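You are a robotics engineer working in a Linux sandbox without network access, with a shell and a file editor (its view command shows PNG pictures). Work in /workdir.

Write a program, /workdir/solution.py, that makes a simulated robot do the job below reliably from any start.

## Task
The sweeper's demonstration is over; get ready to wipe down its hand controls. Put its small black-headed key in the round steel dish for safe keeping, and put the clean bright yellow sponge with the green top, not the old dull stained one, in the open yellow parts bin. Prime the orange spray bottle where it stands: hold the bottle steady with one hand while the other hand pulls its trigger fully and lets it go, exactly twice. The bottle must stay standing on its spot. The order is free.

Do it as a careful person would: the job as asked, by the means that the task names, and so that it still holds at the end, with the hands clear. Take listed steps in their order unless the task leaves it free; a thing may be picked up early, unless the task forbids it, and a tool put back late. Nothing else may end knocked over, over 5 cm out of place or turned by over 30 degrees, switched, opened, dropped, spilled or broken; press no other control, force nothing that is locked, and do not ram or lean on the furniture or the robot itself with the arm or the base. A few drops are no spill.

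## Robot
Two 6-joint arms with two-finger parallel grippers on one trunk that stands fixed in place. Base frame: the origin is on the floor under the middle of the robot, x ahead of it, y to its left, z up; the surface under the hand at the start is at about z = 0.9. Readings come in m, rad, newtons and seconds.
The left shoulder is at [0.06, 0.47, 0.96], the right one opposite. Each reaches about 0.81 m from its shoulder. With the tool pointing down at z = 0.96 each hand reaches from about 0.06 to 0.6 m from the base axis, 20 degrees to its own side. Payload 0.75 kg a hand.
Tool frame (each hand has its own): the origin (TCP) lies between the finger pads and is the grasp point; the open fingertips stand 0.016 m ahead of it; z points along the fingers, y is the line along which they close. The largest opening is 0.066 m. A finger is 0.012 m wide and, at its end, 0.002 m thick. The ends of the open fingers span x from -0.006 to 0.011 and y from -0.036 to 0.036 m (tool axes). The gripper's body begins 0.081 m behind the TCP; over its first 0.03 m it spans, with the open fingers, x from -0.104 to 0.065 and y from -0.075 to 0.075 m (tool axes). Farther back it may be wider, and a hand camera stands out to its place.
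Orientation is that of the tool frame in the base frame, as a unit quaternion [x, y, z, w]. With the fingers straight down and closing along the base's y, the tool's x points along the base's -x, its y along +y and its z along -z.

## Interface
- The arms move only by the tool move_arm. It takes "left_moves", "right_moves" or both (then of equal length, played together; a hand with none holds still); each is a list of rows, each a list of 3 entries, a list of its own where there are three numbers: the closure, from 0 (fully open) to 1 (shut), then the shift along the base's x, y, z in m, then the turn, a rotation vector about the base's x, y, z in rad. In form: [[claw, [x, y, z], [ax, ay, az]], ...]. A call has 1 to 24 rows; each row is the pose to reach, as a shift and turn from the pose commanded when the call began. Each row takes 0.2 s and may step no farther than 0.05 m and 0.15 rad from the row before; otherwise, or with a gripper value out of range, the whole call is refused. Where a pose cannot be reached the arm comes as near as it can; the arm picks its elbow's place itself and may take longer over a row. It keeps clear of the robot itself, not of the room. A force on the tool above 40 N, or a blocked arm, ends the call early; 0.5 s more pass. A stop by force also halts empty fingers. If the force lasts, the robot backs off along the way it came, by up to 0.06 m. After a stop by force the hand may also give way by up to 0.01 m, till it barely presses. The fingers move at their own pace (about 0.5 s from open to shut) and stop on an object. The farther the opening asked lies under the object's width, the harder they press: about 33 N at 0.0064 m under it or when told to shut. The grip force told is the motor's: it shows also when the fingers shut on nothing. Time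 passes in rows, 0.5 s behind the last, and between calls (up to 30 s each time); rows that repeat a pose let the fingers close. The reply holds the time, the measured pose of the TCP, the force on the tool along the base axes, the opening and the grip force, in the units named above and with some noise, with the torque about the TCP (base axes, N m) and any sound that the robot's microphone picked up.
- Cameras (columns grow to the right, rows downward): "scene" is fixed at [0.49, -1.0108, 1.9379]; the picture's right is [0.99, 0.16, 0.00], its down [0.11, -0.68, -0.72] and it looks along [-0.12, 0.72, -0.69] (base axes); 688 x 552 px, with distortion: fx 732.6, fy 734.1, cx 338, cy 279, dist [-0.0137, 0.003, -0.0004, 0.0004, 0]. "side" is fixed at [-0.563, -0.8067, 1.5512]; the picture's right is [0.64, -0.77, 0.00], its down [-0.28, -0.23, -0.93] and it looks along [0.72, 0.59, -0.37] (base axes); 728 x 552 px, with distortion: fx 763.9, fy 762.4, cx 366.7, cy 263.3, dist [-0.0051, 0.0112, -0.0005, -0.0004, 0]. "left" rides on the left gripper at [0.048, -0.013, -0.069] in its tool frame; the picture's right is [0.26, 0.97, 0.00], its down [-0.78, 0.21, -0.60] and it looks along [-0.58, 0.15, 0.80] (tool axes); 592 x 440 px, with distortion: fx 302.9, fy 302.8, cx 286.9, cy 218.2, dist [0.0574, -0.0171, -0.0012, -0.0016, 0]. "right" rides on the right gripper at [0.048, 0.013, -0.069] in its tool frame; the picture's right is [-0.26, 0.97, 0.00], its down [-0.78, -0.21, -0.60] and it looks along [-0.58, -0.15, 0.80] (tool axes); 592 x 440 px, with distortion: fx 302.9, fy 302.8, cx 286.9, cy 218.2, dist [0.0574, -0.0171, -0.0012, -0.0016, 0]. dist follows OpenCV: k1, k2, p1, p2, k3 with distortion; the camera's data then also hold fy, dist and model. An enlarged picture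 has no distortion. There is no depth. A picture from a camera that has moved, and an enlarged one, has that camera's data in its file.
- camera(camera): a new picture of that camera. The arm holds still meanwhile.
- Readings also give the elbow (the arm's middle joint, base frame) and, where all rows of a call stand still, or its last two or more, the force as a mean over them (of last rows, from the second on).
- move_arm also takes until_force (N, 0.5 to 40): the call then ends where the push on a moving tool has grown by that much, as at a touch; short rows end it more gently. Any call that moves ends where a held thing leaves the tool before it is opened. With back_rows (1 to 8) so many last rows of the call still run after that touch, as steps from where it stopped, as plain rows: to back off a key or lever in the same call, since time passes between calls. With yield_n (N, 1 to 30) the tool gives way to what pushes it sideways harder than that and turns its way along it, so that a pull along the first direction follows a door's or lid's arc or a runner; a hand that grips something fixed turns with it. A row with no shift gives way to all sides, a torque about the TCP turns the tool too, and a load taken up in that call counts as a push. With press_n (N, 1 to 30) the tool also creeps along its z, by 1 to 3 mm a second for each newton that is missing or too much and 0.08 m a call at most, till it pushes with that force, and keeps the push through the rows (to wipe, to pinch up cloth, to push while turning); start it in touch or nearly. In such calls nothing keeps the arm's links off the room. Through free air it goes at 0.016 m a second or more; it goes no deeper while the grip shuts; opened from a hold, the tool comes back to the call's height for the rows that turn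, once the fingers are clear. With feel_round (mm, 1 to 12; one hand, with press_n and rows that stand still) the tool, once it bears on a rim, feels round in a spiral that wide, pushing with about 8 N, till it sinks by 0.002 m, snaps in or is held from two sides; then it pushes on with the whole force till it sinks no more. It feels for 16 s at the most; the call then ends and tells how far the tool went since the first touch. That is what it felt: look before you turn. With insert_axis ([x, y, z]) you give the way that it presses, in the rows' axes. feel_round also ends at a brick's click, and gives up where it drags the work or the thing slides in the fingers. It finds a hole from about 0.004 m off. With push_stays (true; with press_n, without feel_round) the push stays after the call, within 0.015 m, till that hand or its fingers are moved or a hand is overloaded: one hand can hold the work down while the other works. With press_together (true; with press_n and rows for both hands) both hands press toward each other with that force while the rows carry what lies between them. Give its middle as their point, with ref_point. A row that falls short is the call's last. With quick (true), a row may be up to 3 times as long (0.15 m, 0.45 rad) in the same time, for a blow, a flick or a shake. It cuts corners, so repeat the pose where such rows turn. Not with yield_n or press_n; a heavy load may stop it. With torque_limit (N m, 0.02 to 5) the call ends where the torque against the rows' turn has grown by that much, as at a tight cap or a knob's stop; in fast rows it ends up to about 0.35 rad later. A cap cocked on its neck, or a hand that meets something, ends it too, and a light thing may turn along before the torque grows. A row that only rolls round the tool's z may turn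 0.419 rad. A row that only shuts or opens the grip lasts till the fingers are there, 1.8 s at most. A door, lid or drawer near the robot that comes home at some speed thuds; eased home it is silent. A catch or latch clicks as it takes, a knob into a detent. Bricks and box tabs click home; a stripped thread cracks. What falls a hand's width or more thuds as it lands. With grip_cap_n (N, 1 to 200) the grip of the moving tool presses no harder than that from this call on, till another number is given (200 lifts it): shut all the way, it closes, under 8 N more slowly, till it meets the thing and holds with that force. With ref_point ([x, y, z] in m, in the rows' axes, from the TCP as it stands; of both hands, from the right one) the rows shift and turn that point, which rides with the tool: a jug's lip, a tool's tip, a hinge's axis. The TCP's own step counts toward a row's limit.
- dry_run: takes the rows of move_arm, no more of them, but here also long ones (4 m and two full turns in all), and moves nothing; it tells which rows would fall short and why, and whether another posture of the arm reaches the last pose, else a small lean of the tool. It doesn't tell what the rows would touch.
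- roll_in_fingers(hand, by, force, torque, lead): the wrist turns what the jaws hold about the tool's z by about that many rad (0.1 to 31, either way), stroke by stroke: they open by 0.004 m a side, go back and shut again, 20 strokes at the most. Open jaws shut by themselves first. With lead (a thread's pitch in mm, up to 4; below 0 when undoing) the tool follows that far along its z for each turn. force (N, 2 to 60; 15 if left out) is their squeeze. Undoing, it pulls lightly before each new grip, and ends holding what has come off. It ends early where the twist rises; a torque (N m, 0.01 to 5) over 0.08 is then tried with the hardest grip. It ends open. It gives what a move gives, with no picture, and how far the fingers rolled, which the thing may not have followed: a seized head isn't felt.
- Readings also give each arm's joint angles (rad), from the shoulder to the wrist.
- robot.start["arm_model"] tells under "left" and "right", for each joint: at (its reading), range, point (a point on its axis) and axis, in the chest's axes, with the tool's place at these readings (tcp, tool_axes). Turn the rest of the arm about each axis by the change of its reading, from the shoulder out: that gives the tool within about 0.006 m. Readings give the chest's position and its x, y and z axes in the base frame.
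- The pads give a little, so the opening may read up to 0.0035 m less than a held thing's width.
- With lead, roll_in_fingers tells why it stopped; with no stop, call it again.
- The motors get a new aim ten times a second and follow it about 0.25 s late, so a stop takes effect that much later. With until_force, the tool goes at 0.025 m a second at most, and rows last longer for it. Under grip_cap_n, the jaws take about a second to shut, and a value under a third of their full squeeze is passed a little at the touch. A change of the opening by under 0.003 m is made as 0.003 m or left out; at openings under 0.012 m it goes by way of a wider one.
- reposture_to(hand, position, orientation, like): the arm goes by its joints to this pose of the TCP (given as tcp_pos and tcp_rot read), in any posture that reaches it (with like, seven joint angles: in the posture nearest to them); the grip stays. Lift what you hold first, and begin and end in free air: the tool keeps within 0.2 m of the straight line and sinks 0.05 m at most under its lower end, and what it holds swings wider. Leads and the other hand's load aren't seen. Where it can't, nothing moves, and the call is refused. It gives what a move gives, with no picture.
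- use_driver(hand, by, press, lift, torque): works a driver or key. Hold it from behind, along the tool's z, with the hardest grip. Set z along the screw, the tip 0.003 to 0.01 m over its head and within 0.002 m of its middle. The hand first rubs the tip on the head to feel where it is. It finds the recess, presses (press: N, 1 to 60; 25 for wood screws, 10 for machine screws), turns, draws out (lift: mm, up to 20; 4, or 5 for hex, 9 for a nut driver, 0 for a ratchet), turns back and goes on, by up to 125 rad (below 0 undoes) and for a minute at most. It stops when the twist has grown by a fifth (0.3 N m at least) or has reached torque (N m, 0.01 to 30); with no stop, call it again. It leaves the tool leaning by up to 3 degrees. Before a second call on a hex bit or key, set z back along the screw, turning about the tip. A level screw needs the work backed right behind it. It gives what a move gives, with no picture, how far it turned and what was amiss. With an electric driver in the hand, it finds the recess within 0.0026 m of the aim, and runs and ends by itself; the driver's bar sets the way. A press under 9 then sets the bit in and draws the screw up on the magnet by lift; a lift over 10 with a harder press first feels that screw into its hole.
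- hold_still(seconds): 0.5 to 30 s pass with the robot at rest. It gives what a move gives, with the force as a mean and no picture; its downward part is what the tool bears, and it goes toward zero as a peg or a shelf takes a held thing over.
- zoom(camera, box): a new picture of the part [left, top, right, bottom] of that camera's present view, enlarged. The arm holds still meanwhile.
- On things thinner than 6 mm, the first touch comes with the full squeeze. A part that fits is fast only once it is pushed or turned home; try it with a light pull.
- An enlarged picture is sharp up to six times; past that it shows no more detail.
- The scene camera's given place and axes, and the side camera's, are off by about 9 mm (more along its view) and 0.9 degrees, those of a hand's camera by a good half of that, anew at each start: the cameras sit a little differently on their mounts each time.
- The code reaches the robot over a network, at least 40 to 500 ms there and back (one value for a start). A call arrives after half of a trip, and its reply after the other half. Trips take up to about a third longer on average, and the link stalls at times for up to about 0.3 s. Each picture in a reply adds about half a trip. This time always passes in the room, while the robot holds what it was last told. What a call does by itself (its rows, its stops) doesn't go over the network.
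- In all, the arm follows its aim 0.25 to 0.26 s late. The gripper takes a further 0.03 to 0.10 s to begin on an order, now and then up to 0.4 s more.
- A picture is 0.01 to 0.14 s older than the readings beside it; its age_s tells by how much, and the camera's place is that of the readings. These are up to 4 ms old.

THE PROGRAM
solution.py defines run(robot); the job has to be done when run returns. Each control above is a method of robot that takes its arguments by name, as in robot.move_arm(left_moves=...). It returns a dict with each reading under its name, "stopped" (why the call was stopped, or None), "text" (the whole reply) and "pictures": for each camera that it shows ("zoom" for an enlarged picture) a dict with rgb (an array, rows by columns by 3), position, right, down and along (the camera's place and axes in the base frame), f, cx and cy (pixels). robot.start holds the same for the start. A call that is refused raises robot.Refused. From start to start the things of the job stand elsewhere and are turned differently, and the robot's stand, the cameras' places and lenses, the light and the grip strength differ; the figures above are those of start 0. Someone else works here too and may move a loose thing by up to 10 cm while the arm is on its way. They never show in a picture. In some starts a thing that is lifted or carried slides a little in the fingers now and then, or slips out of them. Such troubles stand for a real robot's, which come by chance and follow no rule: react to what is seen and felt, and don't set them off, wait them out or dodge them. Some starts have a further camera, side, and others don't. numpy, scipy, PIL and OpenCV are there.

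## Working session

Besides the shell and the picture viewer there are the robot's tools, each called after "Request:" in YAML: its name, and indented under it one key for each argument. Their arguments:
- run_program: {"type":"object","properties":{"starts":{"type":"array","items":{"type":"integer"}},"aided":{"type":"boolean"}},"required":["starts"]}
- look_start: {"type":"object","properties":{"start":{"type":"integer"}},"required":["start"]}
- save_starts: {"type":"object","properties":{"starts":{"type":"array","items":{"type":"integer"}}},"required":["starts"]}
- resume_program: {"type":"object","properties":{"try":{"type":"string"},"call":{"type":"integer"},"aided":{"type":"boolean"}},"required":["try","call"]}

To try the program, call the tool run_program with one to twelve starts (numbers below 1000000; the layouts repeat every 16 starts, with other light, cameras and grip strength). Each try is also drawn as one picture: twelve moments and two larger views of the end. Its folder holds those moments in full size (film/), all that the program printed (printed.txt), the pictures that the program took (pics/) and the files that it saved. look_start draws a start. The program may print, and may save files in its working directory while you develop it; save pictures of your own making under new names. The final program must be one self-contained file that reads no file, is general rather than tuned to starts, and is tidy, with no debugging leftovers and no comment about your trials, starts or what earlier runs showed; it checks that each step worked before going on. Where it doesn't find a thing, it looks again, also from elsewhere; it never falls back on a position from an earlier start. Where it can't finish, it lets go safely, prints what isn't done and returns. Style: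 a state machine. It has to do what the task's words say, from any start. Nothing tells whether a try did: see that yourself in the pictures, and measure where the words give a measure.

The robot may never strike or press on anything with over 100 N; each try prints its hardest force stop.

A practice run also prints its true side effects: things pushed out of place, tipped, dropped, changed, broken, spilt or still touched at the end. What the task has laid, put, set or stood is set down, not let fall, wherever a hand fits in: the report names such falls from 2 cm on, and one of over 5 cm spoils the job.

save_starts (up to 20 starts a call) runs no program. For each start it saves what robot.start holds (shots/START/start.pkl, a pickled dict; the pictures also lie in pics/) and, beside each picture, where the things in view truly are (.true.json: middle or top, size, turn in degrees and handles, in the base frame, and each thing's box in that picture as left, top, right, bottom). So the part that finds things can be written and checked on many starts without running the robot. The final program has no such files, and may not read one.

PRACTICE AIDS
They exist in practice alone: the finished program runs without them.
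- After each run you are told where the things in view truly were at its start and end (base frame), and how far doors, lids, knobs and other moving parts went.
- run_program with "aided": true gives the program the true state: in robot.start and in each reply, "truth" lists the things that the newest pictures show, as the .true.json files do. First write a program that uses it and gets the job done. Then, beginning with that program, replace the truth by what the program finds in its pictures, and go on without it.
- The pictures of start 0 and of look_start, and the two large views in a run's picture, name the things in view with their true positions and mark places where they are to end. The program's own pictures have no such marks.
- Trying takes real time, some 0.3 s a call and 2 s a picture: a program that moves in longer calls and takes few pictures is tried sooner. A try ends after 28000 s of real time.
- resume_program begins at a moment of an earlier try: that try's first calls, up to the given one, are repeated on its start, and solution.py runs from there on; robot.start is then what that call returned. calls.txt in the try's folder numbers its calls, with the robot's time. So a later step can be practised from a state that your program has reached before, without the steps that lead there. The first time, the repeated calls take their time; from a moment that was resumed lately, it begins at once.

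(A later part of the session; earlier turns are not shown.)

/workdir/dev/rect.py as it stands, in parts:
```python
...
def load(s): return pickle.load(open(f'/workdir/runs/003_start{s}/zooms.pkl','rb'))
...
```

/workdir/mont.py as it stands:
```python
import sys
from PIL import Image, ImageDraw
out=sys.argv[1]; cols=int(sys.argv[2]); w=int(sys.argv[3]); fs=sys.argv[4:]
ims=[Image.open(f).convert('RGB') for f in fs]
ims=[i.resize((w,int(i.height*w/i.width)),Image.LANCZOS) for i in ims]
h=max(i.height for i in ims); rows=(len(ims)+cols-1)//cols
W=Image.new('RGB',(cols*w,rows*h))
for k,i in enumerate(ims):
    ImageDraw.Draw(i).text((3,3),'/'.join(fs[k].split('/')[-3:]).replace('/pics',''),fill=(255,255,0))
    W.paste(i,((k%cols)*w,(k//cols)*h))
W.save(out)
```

```bash
cd /workdir && ls runs/014_start7/pics | tr '\n' ' '; echo; grep -n "SET_DOWN" -A45 runs/014_start7/trace.txt | cut -c1-190 | head -90; cat dev/sp.py
```

```text
000_left.json 000_left.png 000_right.json 000_right.png 000_scene.json 000_scene.png 000_side.json 000_side.png 002_left.json 002_left.png 004_left.json 004_left.png 006_right.json 006_right.png 009_right.json 009_right.png 012_right.json 012_right.png 013_right.json 013_right.png 016_right.json 016_right.png 018_right.json 018_right.png 023_right.json 023_right.png 031_right.json 031_right.png 036_right.json 036_right.png 038_right.json 038_right.png 040_right.json 040_right.png 043_right.json 043_right.png 047_right.json 047_right.png 048_right.json 048_right.png 
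67:== SET_DOWN SpongeErrand at call 26, 34 s
68-  #27 r 8 rows tcp [ 0.529 -0.359  0.977] w 36.5 g 7 F 19 q [0.23 0.37 1.35 0.01 1.32 0.26]  
69-     settle miss (tool) [-0.8  2.1 -3.6]
70-  #28 r 7 rows tcp [ 0.53  -0.356  0.932] w 36.1 g 8 F 8 q [0.23 0.47 1.34 0.02 1.32 0.26]  
71-     settle miss (tool) [ 1.5 -0.1  1.3]
72-  #29 r 2 rows tcp [ 0.53  -0.357  0.93 ] w 65.9 g 0 F 6 q [0.23 0.47 1.34 0.02 1.32 0.26]  
73-  #30 camera right ([0.525, -0.357, 0.92], None, None)
74-  #31 r 3 rows tcp [ 0.53  -0.358  0.946] w 65.9 g 0 F 22 q [0.23 0.44 1.34 0.01 1.32 0.26]  
75-  #32 camera right ([0.525, -0.358, 0.92], None, None)
76-  #33 r 4 rows tcp [ 0.529 -0.357  0.967] w 65.9 g 0 F 21 q [0.23 0.39 1.35 0.01 1.32 0.26]  
77-  #34 camera right ([0.523, -0.355, 0.931], None, None)
78-  #35 r 2 rows tcp [ 0.53  -0.345  0.965] w 65.9 g 0 F 19 q [0.26 0.4  1.33 0.01 1.32 0.28]  
79-  #36 camera right ([0.521, -0.344, 0.931], None, None)
80-  #37 r 5 rows tcp [ 0.513 -0.348  1.089] w 65.9 g 0 F 7 q [0.26 0.15 1.32 0.01 1.33 0.29]  
81-== FIND SpongeErrand at call 37, 46 s
82-  #38 r 2 rows tcp [ 0.513 -0.348  1.09 ] w 65.9 g 0 F 7 q [0.26 0.15 1.32 0.01 1.33 0.29]  
83-     plan right cost 0.29 own 0.29 clear [50.] q [ 0.26 -0.04  1.11  0.    1.89 -0.  ] 0.0s
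84-  #39 r 6 rows tcp [ 0.396 -0.376  1.216] w 65.9 g 0 F 9 q [ 0.26 -0.04  1.09  0.01  1.88  0.04]  
85-  #40 camera right ([0.514, -0.314, 0.92], None, None)
86-     bin 0.88 0.92 945 [0.2 2.6 -1.8|-0.1 0.7 0.1] at 0.514 -0.345 -89 
87-     other bottle 0.71 0.72 197 [4.1 -0.0 -0.1|-0.1 0.0 -0.6] at 0.678 -0.424 18 
88-  #41 camera right ([0.514, -0.314, 0.92], None, None)
89-  #42 r 5 rows tcp [ 0.309 -0.464  1.24 ] w 65.9 g 0 F 14 q [ 0.01 -0.46  1.44  0.02  1.75  0.04]  
90-== CHOOSE SpongeErrand at call 42, 51 s
91-== FINISH NoneType at call 42, 51 s
import sys,pickle
from sol import *
np.set_printoptions(precision=1,suppress=True,linewidth=160)
for run in sys.argv[1:]:
    log=pickle.load(open(f'/workdir/runs/{run}/log.pkl','rb')); print(run)
    first=int([l for l in open(f'/workdir/runs/{run}/trace.txt') if 'CARRY' in l][0].split('call ')[1].split(',')[0])
    for i,(n,k,r) in enumerate(log):
        if n=='move_arm': m=r
        t=[t for t in r.get('truth',[]) if t['name']=='sponge']
        if n=='camera' and t and i>first and k['camera']=='right' and m['right_tcp_pos'][2]<1.12:
            R=Rotation.from_quat(m['right_tcp_rot']).as_matrix(); c=np.array(t[0]['corners']); 
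            print(i+1,'tcp z %.3f w %.1f'%(m['right_tcp_pos'][2],m['right_gripper_width']*1000),'centre z',t[0]['centre'][2],'top',t[0]['top_z'],'centre in tool',R.T@(np.array(t[0]['centre'])-m['right_tcp_pos'])*1000,'corner z',c[:,2]*1000)
```

```bash
cd /workdir && P=runs/014_start7/pics; python3 mont.py pics/rel7.png 3 560 $P/023_right.png $P/031_right.png $P/036_right.png $P/038_right.png $P/040_right.png $P/043_right.png; ls runs/014_start7 runs/014_start7/film; head -c 1500 runs/014_start7/calls.txt
```

```text
runs/014_start7:
calls.txt
film
film.png
fit_000_scene.jpg
fit_000_side.jpg
fit_004_left.jpg
fit_008_right.jpg
fit_011_right.jpg
fit_014_right.jpg
fit_016_right.jpg
fit_020_right.jpg
fit_026_right.jpg
fit_040_right.jpg
log.pkl
pics
printed.txt
solution.py
trace.txt

runs/014_start7/film:
00_0s.png
01_6s.png
02_13s.png
03_13s.png
04_18s.png
05_25s.png
06_31s.png
07_38s.png
08_44s.png
09_44s.png
10_49s.png
11_51s.png
1 1.8 s move_arm
2 1.9 s camera
3 3.2 s move_arm
4 3.3 s camera
5 4.6 s move_arm
6 4.7 s camera
7 6.0 s move_arm
8 6.1 s camera
9 7.3 s move_arm
10 8.9 s move_arm
11 9.1 s camera
12 9.3 s camera
13 13.0 s move_arm
14 13.1 s camera
15 15.0 s move_arm
16 15.1 s camera
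17 16.2 s move_arm
18 17.1 s move_arm
19 18.2 s move_arm
20 18.3 s camera
21 22.4 s move_arm
22 25.1 s move_arm
23 26.6 s move_arm
24 31.3 s move_arm
25 33.5 s move_arm
26 33.6 s camera
27 36.0 s move_arm
28 38.5 s move_arm
29 39.7 s move_arm
30 39.8 s camera
31 41.1 s move_arm
32 41.2 s camera
33 42.7 s move_arm
34 42.9 s camera
35 44.0 s move_arm
36 44.1 s camera
37 45.9 s move_arm
38 46.9 s move_arm
39 48.7 s move_arm
40 48.8 s camera
41 49.1 s camera
42 50.7 s move_arm
```

View /workdir/pics/rel7.png

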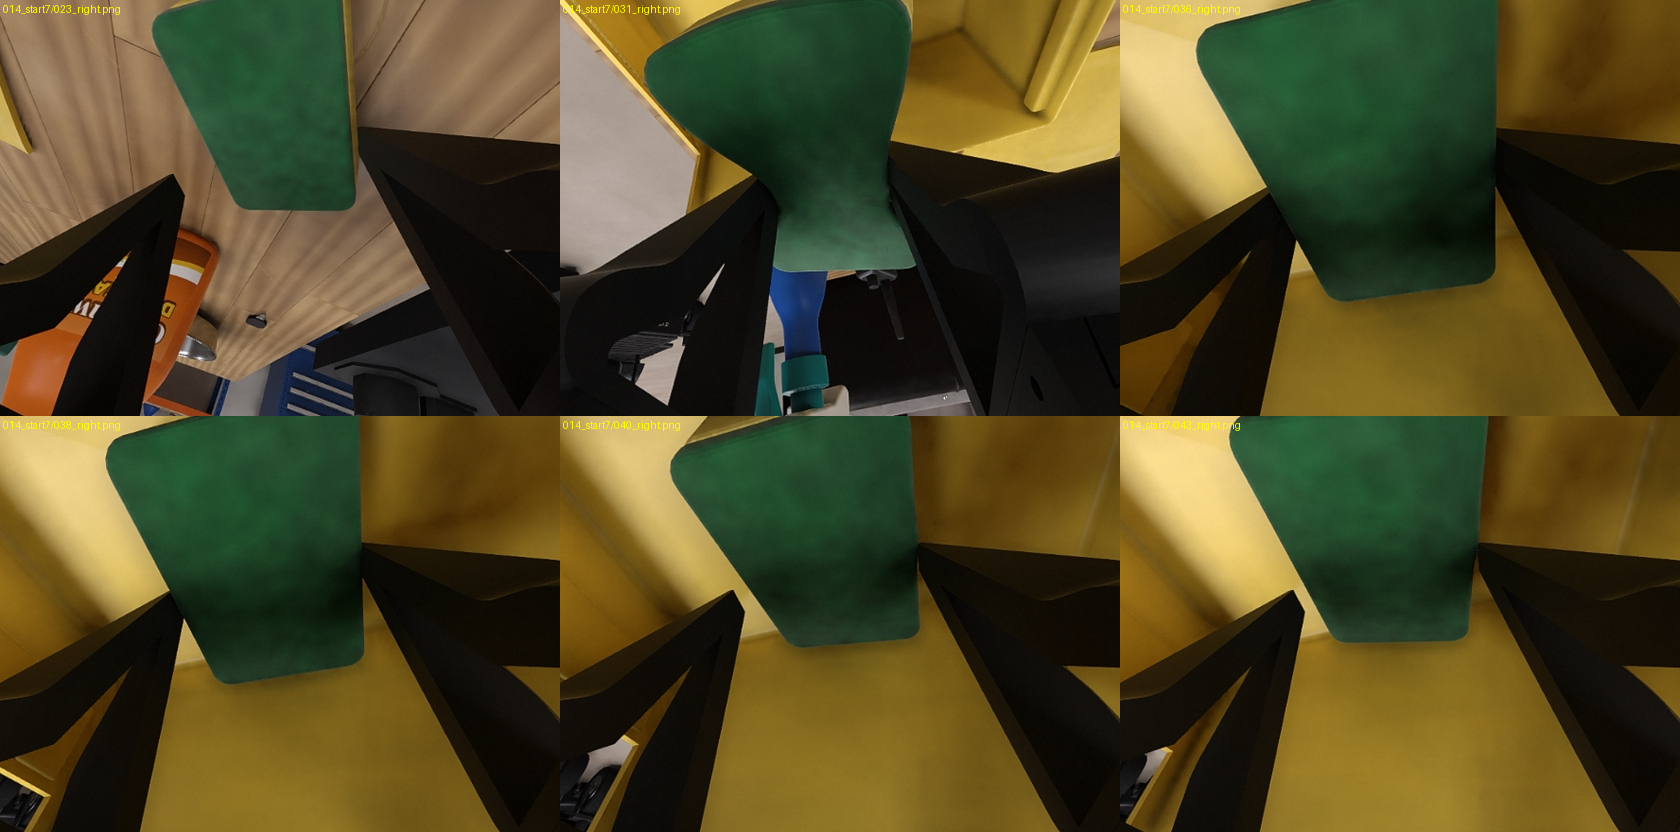

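```bash
cd /workdir/dev && python3 sp.py 014_start7 014_start5 014_start4 014_start2; cd ..; python3 - <<'E'
import pickle
log=pickle.load(open('/workdir/runs/014_start7/log.pkl','rb'))
for i in (25,29,33,35):
    print(i+1,[t for t in log[i][2]['truth'] if t['name']=='sponge'])
print(log[36][2]['text'])
print(log[38][2]['text'])
E
cat runs/014_start7/printed.txt; F=runs/014_start7/film; python3 mont.py pics/rel7b.png 2 700 $F/08_44s.png $F/09_44s.png $F/10_49s.png $F/07_38s.png
```

```text
014_start7
26 tcp z 1.091 w 36.5 centre z 1.073 top 1.101 centre in tool [ 4.7 -2.7 17.6] corner z [1072. 1062. 1076. 1061.]
30 tcp z 0.930 w 65.9 centre z 0.92 top 0.936 centre in tool [ 5.  -0.7 10.2] corner z [933. 907. 907. 933.]
32 tcp z 0.946 w 65.9 centre z 0.92 top 0.936 centre in tool [ 5.5 -1.1 26.1] corner z [907. 933. 921. 933.]
34 tcp z 0.967 w 65.9 centre z 0.931 top 0.958 centre in tool [ 8.6  0.4 35.2] corner z [922. 930. 940. 932.]
36 tcp z 0.965 w 65.9 centre z 0.931 top 0.956 centre in tool [11.3 -0.2 33.5] corner z [931. 940. 930. 921.]
014_start5
24 tcp z 1.095 w 36.1 centre z 1.085 top 1.114 centre in tool [1.4 0.5 9.5] corner z [1084. 1086. 1085. 1083.]
30 tcp z 0.929 w 66.1 centre z 0.92 top 0.936 centre in tool [ 1.8 -0.7  9.4] corner z [907. 907. 907. 921.]
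32 tcp z 0.950 w 66.1 centre z 0.92 top 0.936 centre in tool [ 7.5  1.  29.9] corner z [907. 933. 907. 933.]
34 tcp z 0.972 w 66.1 centre z 0.931 top 0.959 centre in tool [ 7.8  7.6 40.1] corner z [930. 935. 932. 927.]
36 tcp z 0.971 w 66.1 centre z 0.931 top 0.957 centre in tool [ 7.7  7.4 38.9] corner z [930. 935. 931. 926.]
38 tcp z 0.928 w 66.1 centre z 0.92 top 0.936 centre in tool [5.1 0.9 8.3] corner z [907. 933. 907. 907.]
40 tcp z 0.945 w 66.1 centre z 0.92 top 0.936 centre in tool [ 7.   0.6 24.7] corner z [933. 933. 907. 907.]
42 tcp z 0.970 w 66.1 centre z 0.931 top 0.958 centre in tool [ 9.4  6.8 38.8] corner z [930. 937. 932. 925.]
44 tcp z 0.964 w 66.1 centre z 0.927 top 0.95 centre in tool [ 8.7  4.9 36.1] corner z [931. 936. 923. 918.]
014_start4
41 tcp z 1.091 w 36.1 centre z 1.069 top 1.093 centre in tool [ 6.7  0.5 22.4] corner z [1059. 1067. 1054. 1075.]
46 tcp z 0.936 w 65.8 centre z 0.92 top 0.936 centre in tool [ 6.2  0.6 16. ] corner z [907. 933. 933. 907.]
48 tcp z 0.945 w 65.8 centre z 0.92 top 0.936 centre in tool [ 7.5  0.5 24.5] corner z [933. 907. 907. 933.]
50 tcp z 0.966 w 65.8 centre z 0.93 top 0.956 centre in tool [ 9.   5.  36.2] corner z [937. 929. 923. 931.]
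52 tcp z 0.966 w 65.8 centre z 0.93 top 0.956 centre in tool [ 8.7  5.1 36. ] corner z [936. 929. 923. 931.]
54 tcp z 0.926 w 65.8 centre z 0.92 top 0.936 centre in tool [8.6 0.6 5.9] corner z [907. 907. 907. 907.]
56 tcp z 0.948 w 65.8 centre z 0.92 top 0.936 centre in tool [12.6 -1.5 28.1] corner z [923. 907. 907. 921.]
58 tcp z 0.968 w 65.8 centre z 0.928 top 0.952 centre in tool [10.7 -5.  38.9] corner z [924. 934. 931. 922.]
60 tcp z 0.967 w 65.8 centre z 0.927 top 0.951 centre in tool [12.9 -6.  39.5] corner z [923. 931. 931. 923.]
62 tcp z 0.926 w 65.8 centre z 0.92 top 0.936 centre in tool [12.4  0.7  6.2] corner z [907. 907. 907. 933.]
64 tcp z 0.950 w 65.8 centre z 0.921 top 0.937 centre in tool [16.1  1.3 28.6] corner z [933. 909. 908. 933.]
66 tcp z 0.966 w 65.8 centre z 0.932 top 0.959 centre in tool [16.2 -0.4 33.7] corner z [930. 932. 933. 931.]
68 tcp z 0.968 w 65.8 centre z 0.932 top 0.959 centre in tool [16.9 -1.4 34.9] corner z [932. 932. 931. 931.]
014_start2
24 tcp z 1.094 w 37.1 centre z 1.083 top 1.113 centre in tool [ 3.   1.6 10.4] corner z [1075. 1089. 1092. 1078.]
29 tcp z 0.930 w 66.1 centre z 0.92 top 0.936 centre in tool [2.6 0.9 9.8] corner z [907. 921. 933. 907.]
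31 tcp z 0.949 w 66.1 centre z 0.921 top 0.937 centre in tool [ 3.6  2.4 27.6] corner z [933. 933. 908. 908.]
33 tcp z 0.969 w 66.1 centre z 0.92 top 0.936 centre in tool [ 2.5  4.9 48.4] corner z [933. 921. 907. 907.]
35 tcp z 0.968 w 66.1 centre z 0.92 top 0.936 centre in tool [ 1.1 -8.  49.3] corner z [933. 921. 907. 907.]
26 [{'name': 'sponge', 'centre': [0.514, -0.36, 1.073], 'corners': [[0.471, -0.392, 1.072], [0.559, -0.388, 1.062], [0.557, -0.327, 1.076], [0.474, -0.326, 1.061]], 'top_z': 1.101}]
30 [{'name': 'sponge', 'centre': [0.525, -0.357, 0.92], 'corners': [[0.569, -0.389, 0.933], [0.571, -0.329, 0.907], [0.482, -0.325, 0.907], [0.479, -0.385, 0.933]], 'top_z': 0.936}]
34 [{'name': 'sponge', 'centre': [0.523, -0.355, 0.931], 'corners': [[0.477, -0.384, 0.922], [0.57, -0.385, 0.93], [0.57, -0.326, 0.94], [0.477, -0.325, 0.932]], 'top_z': 0.958}]
36 [{'name': 'sponge', 'centre': [0.521, -0.344, 0.931], 'corners': [[0.564, -0.379, 0.931], [0.57, -0.32, 0.94], [0.478, -0.308, 0.93], [0.472, -0.367, 0.921]], 'top_z': 0.956}]
clock: 45.9
left_tcp_pos: [0.3002, 0.4694, 1.1581]
left_tcp_rot: [0.0, 1.0, 0.001, -0.004]
left_force: [0.0, 0.4, -0.3]
left_torque: [-0.05, -0.02, -0.02]
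left_gripper_width: 0.0659
left_grip_force: 0.0
left_joint angles: [0.003, -0.335, 0.0, 1.583, -0.002, 1.904, 0.003]
left_elbow: [0.0179, 0.4699, 1.2631]
right_tcp_pos: [0.513, -0.3477, 1.0894]
right_tcp_rot: [0.015, 0.985, 0.05, 0.163]
right_force: [3.5, -0.1, -6.0]
right_torque: [0.02, -0.12, 0.02]
right_gripper_width: 0.0659
right_grip_force: 0.0
right_joint angles: [0.26, 0.15, 0.0, 1.321, 0.007, 1.328, 0.29]
right_elbow: [0.16, -0.4429, 1.2482]
right joints allow a turn about the tool's z of: [2.618, -3.316]
chest position: [0.0001, -0.0, 0.9601]
chest axes: [[1.0, 0.0, 0.0], [0.0, 1.0, 0.0], [0.0, 0.0, 1.0]]
clock: 48.7
left_tcp_pos: [0.3003, 0.4694, 1.1581]
left_tcp_rot: [0.0, 1.0, 0.001, -0.004]
left_force: [-0.6, 0.1, 0.6]
left_torque: [0.01, 0.01, 0.0]
left_gripper_width: 0.0659
left_grip_force: 0.2
left_joint angles: [0.003, -0.335, 0.0, 1.583, -0.002, 1.904, 0.003]
left_elbow: [0.0179, 0.4699, 1.2631]
right_tcp_pos: [0.3955, -0.3759, 1.216]
right_tcp_rot: [-0.115, 0.988, 0.022, 0.102]
right_force: [0.4, 0.5, -8.6]
right_torque: [0.04, -0.33, -0.11]
right_gripper_width: 0.0659
right_grip_force: 0.1
right_joint angles: [0.265, -0.042, 0.0, 1.091, 0.014, 1.885, 0.04]
right_elbow: [0.105, -0.458, 1.262]
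right joints allow a turn about the tool's z of: [2.967, -2.967]
chest position: [0.0001, -0.0, 0.9601]
chest axes: [[1.0, 0.0, 0.0], [0.0, 1.0, 0.0], [0.0, 0.0, 1.0]]
iou 0.71 0.21
iou 0.86 0.19
Done: the clean sponge is in the yellow bin.
max force 27 heard []
```

View /workdir/pics/rel7b.png

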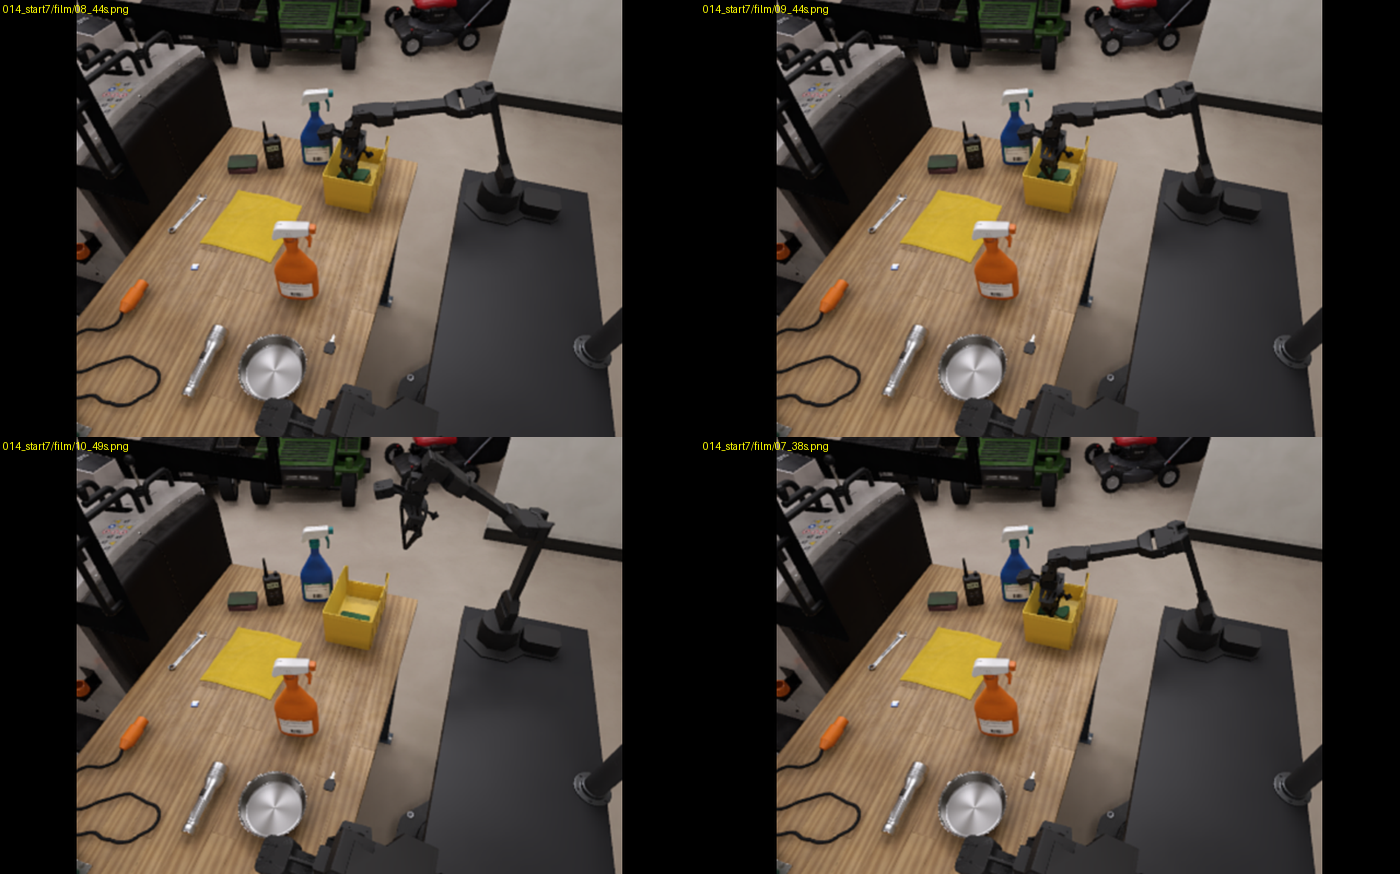

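```bash
cd /workdir
grep -n "PICK Sponge" -A42 runs/012_start1/trace.txt | grep -v "^.*     [a-z(]" | cut -c1-200 | head -50; echo; grep "PICK Sponge" -A50 runs/014_start4/trace.txt | grep -v "^     [a-z(]" | cut -c1-220 | head -40; cat runs/012_start1/printed.txt runs/014_start4/printed.txt; grep -l "left the tool" runs/*/trace.txt
```

```text
133:== PICK SpongeErrand at call 61, 100 s
135-  #62 r 18 rows tcp [ 0.497 -0.104  1.041] w 65.9 g 0 F 6 q [ 0.81  0.5   1.01 -0.35  1.27  1.11]  
136-  #63 r 9 rows tcp [ 0.503 -0.093  0.969] w 65.9 g 0 F 5 q [ 0.83  0.59  1.09 -0.42  1.15  1.92]  
137-  #64 camera right
140-  #65 r 1 rows tcp [ 0.502 -0.094  0.967] w 65.9 g 0 F 4 q [ 0.84  0.59  1.09 -0.43  1.16  1.92]  
142-  #66 camera right
146-  #67 r 16 rows tcp [ 0.514 -0.082  0.921] w 65.9 g 0 F 28 q [ 0.83  0.84  0.76 -0.39  1.39  1.79]  
148-  #68 r 2 rows tcp [ 0.516 -0.08   0.919] w 37.4 g 7 F 10 q [ 0.83  0.85  0.75 -0.39  1.39  1.79]  
149-  #69 r 2 rows tcp [ 0.517 -0.079  0.922] w 36.3 g 5 F 17 q [ 0.83  0.85  0.75 -0.39  1.38  1.79]  stopped in row 2 (right hand): the held thing left the tool; the commanded pose is now the
150-!! setback
151-== RECOVER SpongeErrand at call 69, 120 s
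152-== CARRY SpongeErrand at call 69, 120 s
154-  #70 r 18 rows tcp [ 0.406 -0.319  1.108] w 35.1 g 2 F 15 q [ 0.37 -0.21  1.7   0.08  1.23  0.49]  
155-!! setback
156-== RECOVER SpongeErrand at call 70, 126 s
157-  #71 r 2 rows tcp [ 0.406 -0.319  1.108] w 65.9 g 0 F 10 q [ 0.37 -0.21  1.7   0.08  1.22  0.49] heard: thud 
158-== CHOOSE SpongeErrand at call 71, 127 s
159-== FIND SpongeErrand at call 71, 127 s
160-  #72 r 2 rows tcp [ 0.405 -0.32   1.108] w 65.9 g 0 F 10 q [ 0.37 -0.21  1.7   0.08  1.22  0.49]  
162-  #73 r 6 rows tcp [ 0.298 -0.354  1.216] w 65.9 g 0 F 11 q [ 0.41 -0.31  1.37  0.06  1.89  0.04]  
163-  #74 camera right
166-  #75 camera right
167-  #76 camera scene
173-  #77 camera side

== PICK SpongeErrand at call 14, 12 s
  #15 r 6 rows tcp [ 0.584 -0.189  0.986] w 66.1 g 0 F 25 q [ 0.52  0.52  1.14 -0.12  1.    1.58]  
  #16 camera right ([0.593, -0.181, 0.916], None, None)
  #17 r 2 rows tcp [ 0.584 -0.191  0.975] w 66.1 g 0 F 21 q [ 0.53  0.54  1.14 -0.13  1.    1.58]  
  #18 r 1 rows tcp [ 0.582 -0.19   0.974] w 66.1 g 0 F 21 q [ 0.53  0.55  1.14 -0.13  1.01  1.58]  
  #19 camera right ([0.593, -0.181, 0.916], None, None)
  #20 r 16 rows tcp [ 0.593 -0.18   0.932] w 66.1 g 0 F 27 q [ 0.54  0.77  0.84 -0.12  1.25  1.55]  
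  #21 r 2 rows tcp [ 0.594 -0.178  0.93 ] w 36.1 g 6 F 5 q [ 0.54  0.78  0.83 -0.12  1.26  1.54]  
  #22 r 2 rows tcp [ 0.594 -0.178  0.97 ] w 34.7 g 2 F 2 q [ 0.54  0.72  0.82 -0.12  1.27  1.54]  stopped in row 2 (right hand): the held thing left the tool; the commanded pose is now the
!! setback
== RECOVER SpongeErrand at call 22, 26 s
  #23 r 2 rows tcp [ 0.594 -0.179  0.97 ] w 65.8 g 0 F 3 q [ 0.54  0.72  0.82 -0.12  1.27  1.54]  
  #24 r 3 rows tcp [ 0.592 -0.18   1.024] w 65.8 g 0 F 8 q [ 0.54  0.64  0.81 -0.12  1.28  1.54]  
== CHOOSE SpongeErrand at call 24, 29 s
== FIND SpongeErrand at call 24, 29 s
  #25 r 2 rows tcp [ 0.592 -0.18   1.024] w 65.8 g 0 F 8 q [ 0.54  0.64  0.8  -0.12  1.28  1.54]  
  #26 r 14 rows tcp [ 0.368 -0.43   1.225] w 65.8 g 0 F 16 q [ 0.11 -0.13  1.16  0.03  1.94  0.  ]  
  #27 camera right ([0.601, -0.174, 0.916], None, None)
  #28 camera right ([0.601, -0.174, 0.916], None, None)
  #29 camera scene ([0.601, -0.174, 0.916], None, None)
  #30 r 14 rows tcp [ 0.528 -0.184  1.04 ] w 65.8 g 0 F 6 q [ 0.55  0.32  1.28 -0.01  1.03  1.63]  
  #31 camera right ([0.601, -0.174, 0.916], None, None)
== PICK SpongeErrand at call 31, 38 s
  #32 r 3 rows tcp [ 0.586 -0.185  0.989] w 65.8 g 0 F 19 q [ 0.52  0.55  1.09 -0.09  1.02  1.52]  
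  #33 camera right ([0.601, -0.174, 0.916], None, None)
  #34 r 2 rows tcp [ 0.593 -0.184  0.976] w 65.8 g 0 F 24 q [ 0.52  0.59  1.05 -0.09  1.04  1.49]  
  #35 r 1 rows tcp [ 0.591 -0.185  0.974] w 65.8 g 0 F 23 q [ 0.52  0.6   1.04 -0.09  1.06  1.49]  
  #36 camera right ([0.601, -0.174, 0.916], None, None)
  #37 r 16 rows tcp [ 0.605 -0.176  0.934] w 65.8 g 1 F 29 q [ 0.53  0.83  0.73 -0.11  1.3   1.48]  
  #38 r 2 rows tcp [ 0.605 -0.174  0.933] w 36.7 g 6 F 12 q [ 0.53  0.84  0.71 -0.11  1.31  1.48]  
  #39 r 3 rows tcp [ 0.606 -0.174  0.972] w 36.4 g 5 F 34 q [ 0.53  0.78  0.71 -0.11  1.3   1.48]  
== CARRY SpongeErrand at call 39, 51 s
  #40 r 17 rows tcp [ 0.473 -0.433  1.092] w 36.1 g 6 F 6 q [ 0.09 -0.05  1.56  0.01  1.27  0.79]  
  #41 camera right ([0.476, -0.427, 1.069], None, None)
== SET_DOWN SpongeErrand at call 41, 56 s
  #42 r 8 rows tcp [ 0.492 -0.43   0.979] w 36.1 g 5 F 14 q [0.09 0.2  1.58 0.   1.25 0.79]  
  #43 r 7 rows tcp [ 0.495 -0.43   0.936] w 36.7 g 6 F 15 q [0.09 0.32 1.56 0.   1.26 0.78]  
  #44 r 1 rows tcp [ 0.493 -0.43   0.936] w 35.8 g 7 F 14 q [0.09 0.32 1.56 0.   1.27 0.78]  
  #45 r 2 rows tcp [ 0.494 -0.43   0.936] w 65.8 g 0 F 2 q [0.09 0.32 1.56 0.   1.27 0.78]  
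  #46 camera right ([0.489, -0.426, 0.92], None, None)
[ WARN:0@78.020] global loadsave.cpp:1063 imwrite_ Unsupported depth image for selected encoder is fallbacked to CV_8U.
PICK: the key is not to be seen
PICK: the right hand was stopped in row 2 (right hand): the held thing left the tool; the commanded pose is now the measured one
CARRY: the sponge is not in the fingers
FIND: the sponge was not found
FIND: the sponge was not found
FIND: the sponge was not found
FIND: the sponge was not found
FIND: the sponge was not found
Done: the key is in the steel dish.
NOT DONE: the clean sponge is in the yellow bin.
Done: the bottle is primed by two full pulls.
max force 28 heard [(71, 'thud'), (221, 'click'), (236, 'click')]
PICK: the right hand was stopped in row 2 (right hand): the held thing left the tool; the commanded pose is now the measured one
iou 0.82 0.19
iou 0.98 0.17
iou 0.69 0.19
iou 0.92 0.17
iou 0.56 0.19
iou 0.85 0.16
Done: the clean sponge is in the yellow bin.
max force 34 heard []
runs/011_start8/trace.txt
runs/012_start1/trace.txt
runs/014_start4/trace.txt
```

```bash
cd /workdir && cat sub.py && grep -B8 -A3 "left the tool" runs/011_start8/trace.txt | cut -c1-200; python3 - <<'E'
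import pickle
log=pickle.load(open('/workdir/runs/012_start1/log.pkl','rb'))
print(log[68][2]['text'][:900]); print(log[68][1])
E
ls runs/012_start1/film runs/014_start4/film
```

```text
def sub(f,a,b):
    s=open(f).read(); assert a in s,(f,a); open(f,'w').write(s.replace(a,b,1))
def between(f,a,b,new):
    s=open(f).read(); i=s.index(a); j=s.index(b,i) if b else len(s); open(f,'w').write(s[:i]+new+s[j:])
     bottle 0.92 0.06 700 [0.1 0.1 0.2|0.0 0.1 0.5] at 0.564 0.017 -108 
  #41 r 6 rows tcp [ 0.56  -0.005  1.112] w 66.0 g 0 F 26 q [ 0.94  0.64  0.97 -1.3   0.76  1.41]  
  #42 r 1 rows tcp [ 0.559 -0.004  1.114] w 66.0 g 0 F 27 q [ 0.95  0.64  0.96 -1.3   0.77  1.41]  
     settle miss (tool) [-0.4 -0.5 -1.3]
  #43 camera right
     bottle 0.65 0.06 505 [0.9 -0.3 0.3|0.0 0.0 -0.1] at 0.564 0.017 -108 
== PULL Priming at call 43, 56 s
     settle miss (tool) [-0.8 -0.9 -0.9]
  #44 r 3 rows tcp [ 5.610e-01 -1.000e-03  1.116e+00] w 54.6 g 8 F 19 q [ 0.95  0.65  0.93 -1.28  0.77  1.4 ] stopped in row 3 (right hand): the held thing left the tool; the commanded pose is now the
!! setback
== RECOVER Priming at call 44, 58 s
== LET_GO Priming at call 44, 58 s
clock: 120.4
left_tcp_pos: [0.3, 0.4698, 1.2427]
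left_tcp_rot: [0.001, 0.978, -0.003, 0.206]
left_force: [0.8, 0.7, 1.3]
left_torque: [-0.06, 0.04, -0.06]
left_gripper_width: 0.0659
left_grip_force: 0.1
left_joint angles: [-0.005, -0.482, 0.0, 1.442, 0.007, 1.766, -0.003]
left_elbow: [-0.026, 0.4699, 1.2532]
right_tcp_pos: [0.5169, -0.0792, 0.922]
right_tcp_rot: [0.434, 0.876, 0.026, 0.208]
right_force: [-11.3, -13.1, 0.4]
right_torque: [0.36, -0.24, 0.1]
right_gripper_width: 0.0363
right_grip_force: 4.8
right_joint angles: [0.833, 0.848, 0.0, 0.754, -0.393, 1.379, 1.794]
right_elbow: [0.2379, -0.2741, 1.1139]
right joints allow a turn about the tool's z of: [1.222, -4.712]
chest position: [0.0003, 0.0001, 0.9601]
chest axes: [[1.0, 0.0, 0.0], [0.0, 1.0, 0.0], [0.0, 0.0, 1.0]]
stopped in row 2 (right hand): the held thing left the tool; the commanded pose is now the measured one
{'right_moves': [[0.4696969696969697, [0.0004116717567577144, 0.00045149347533286754, 0.0297622012763904], [0.03686861351354316, -0.03361680228746537, 1.024453942229637e-16]], [0.4696969696969697, [0.00013233108800692062, 0.00014513170223132144, 0.04952004472153315], [0.06134290870195899, -0.0559324649627603, 1.4208520231927496e-16]]]}
runs/012_start1/film:
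00_0s.png
01_20s.png
02_48s.png
03_75s.png
04_100s.png
05_133s.png
06_170s.png
07_206s.png
08_251s.png
09_294s.png
10_369s.png
11_452s.png

runs/014_start4/film:
00_0s.png
01_6s.png
02_21s.png
03_27s.png
04_34s.png
05_39s.png
06_51s.png
07_58s.png
08_71s.png
09_79s.png
10_90s.png
11_90s.png
```

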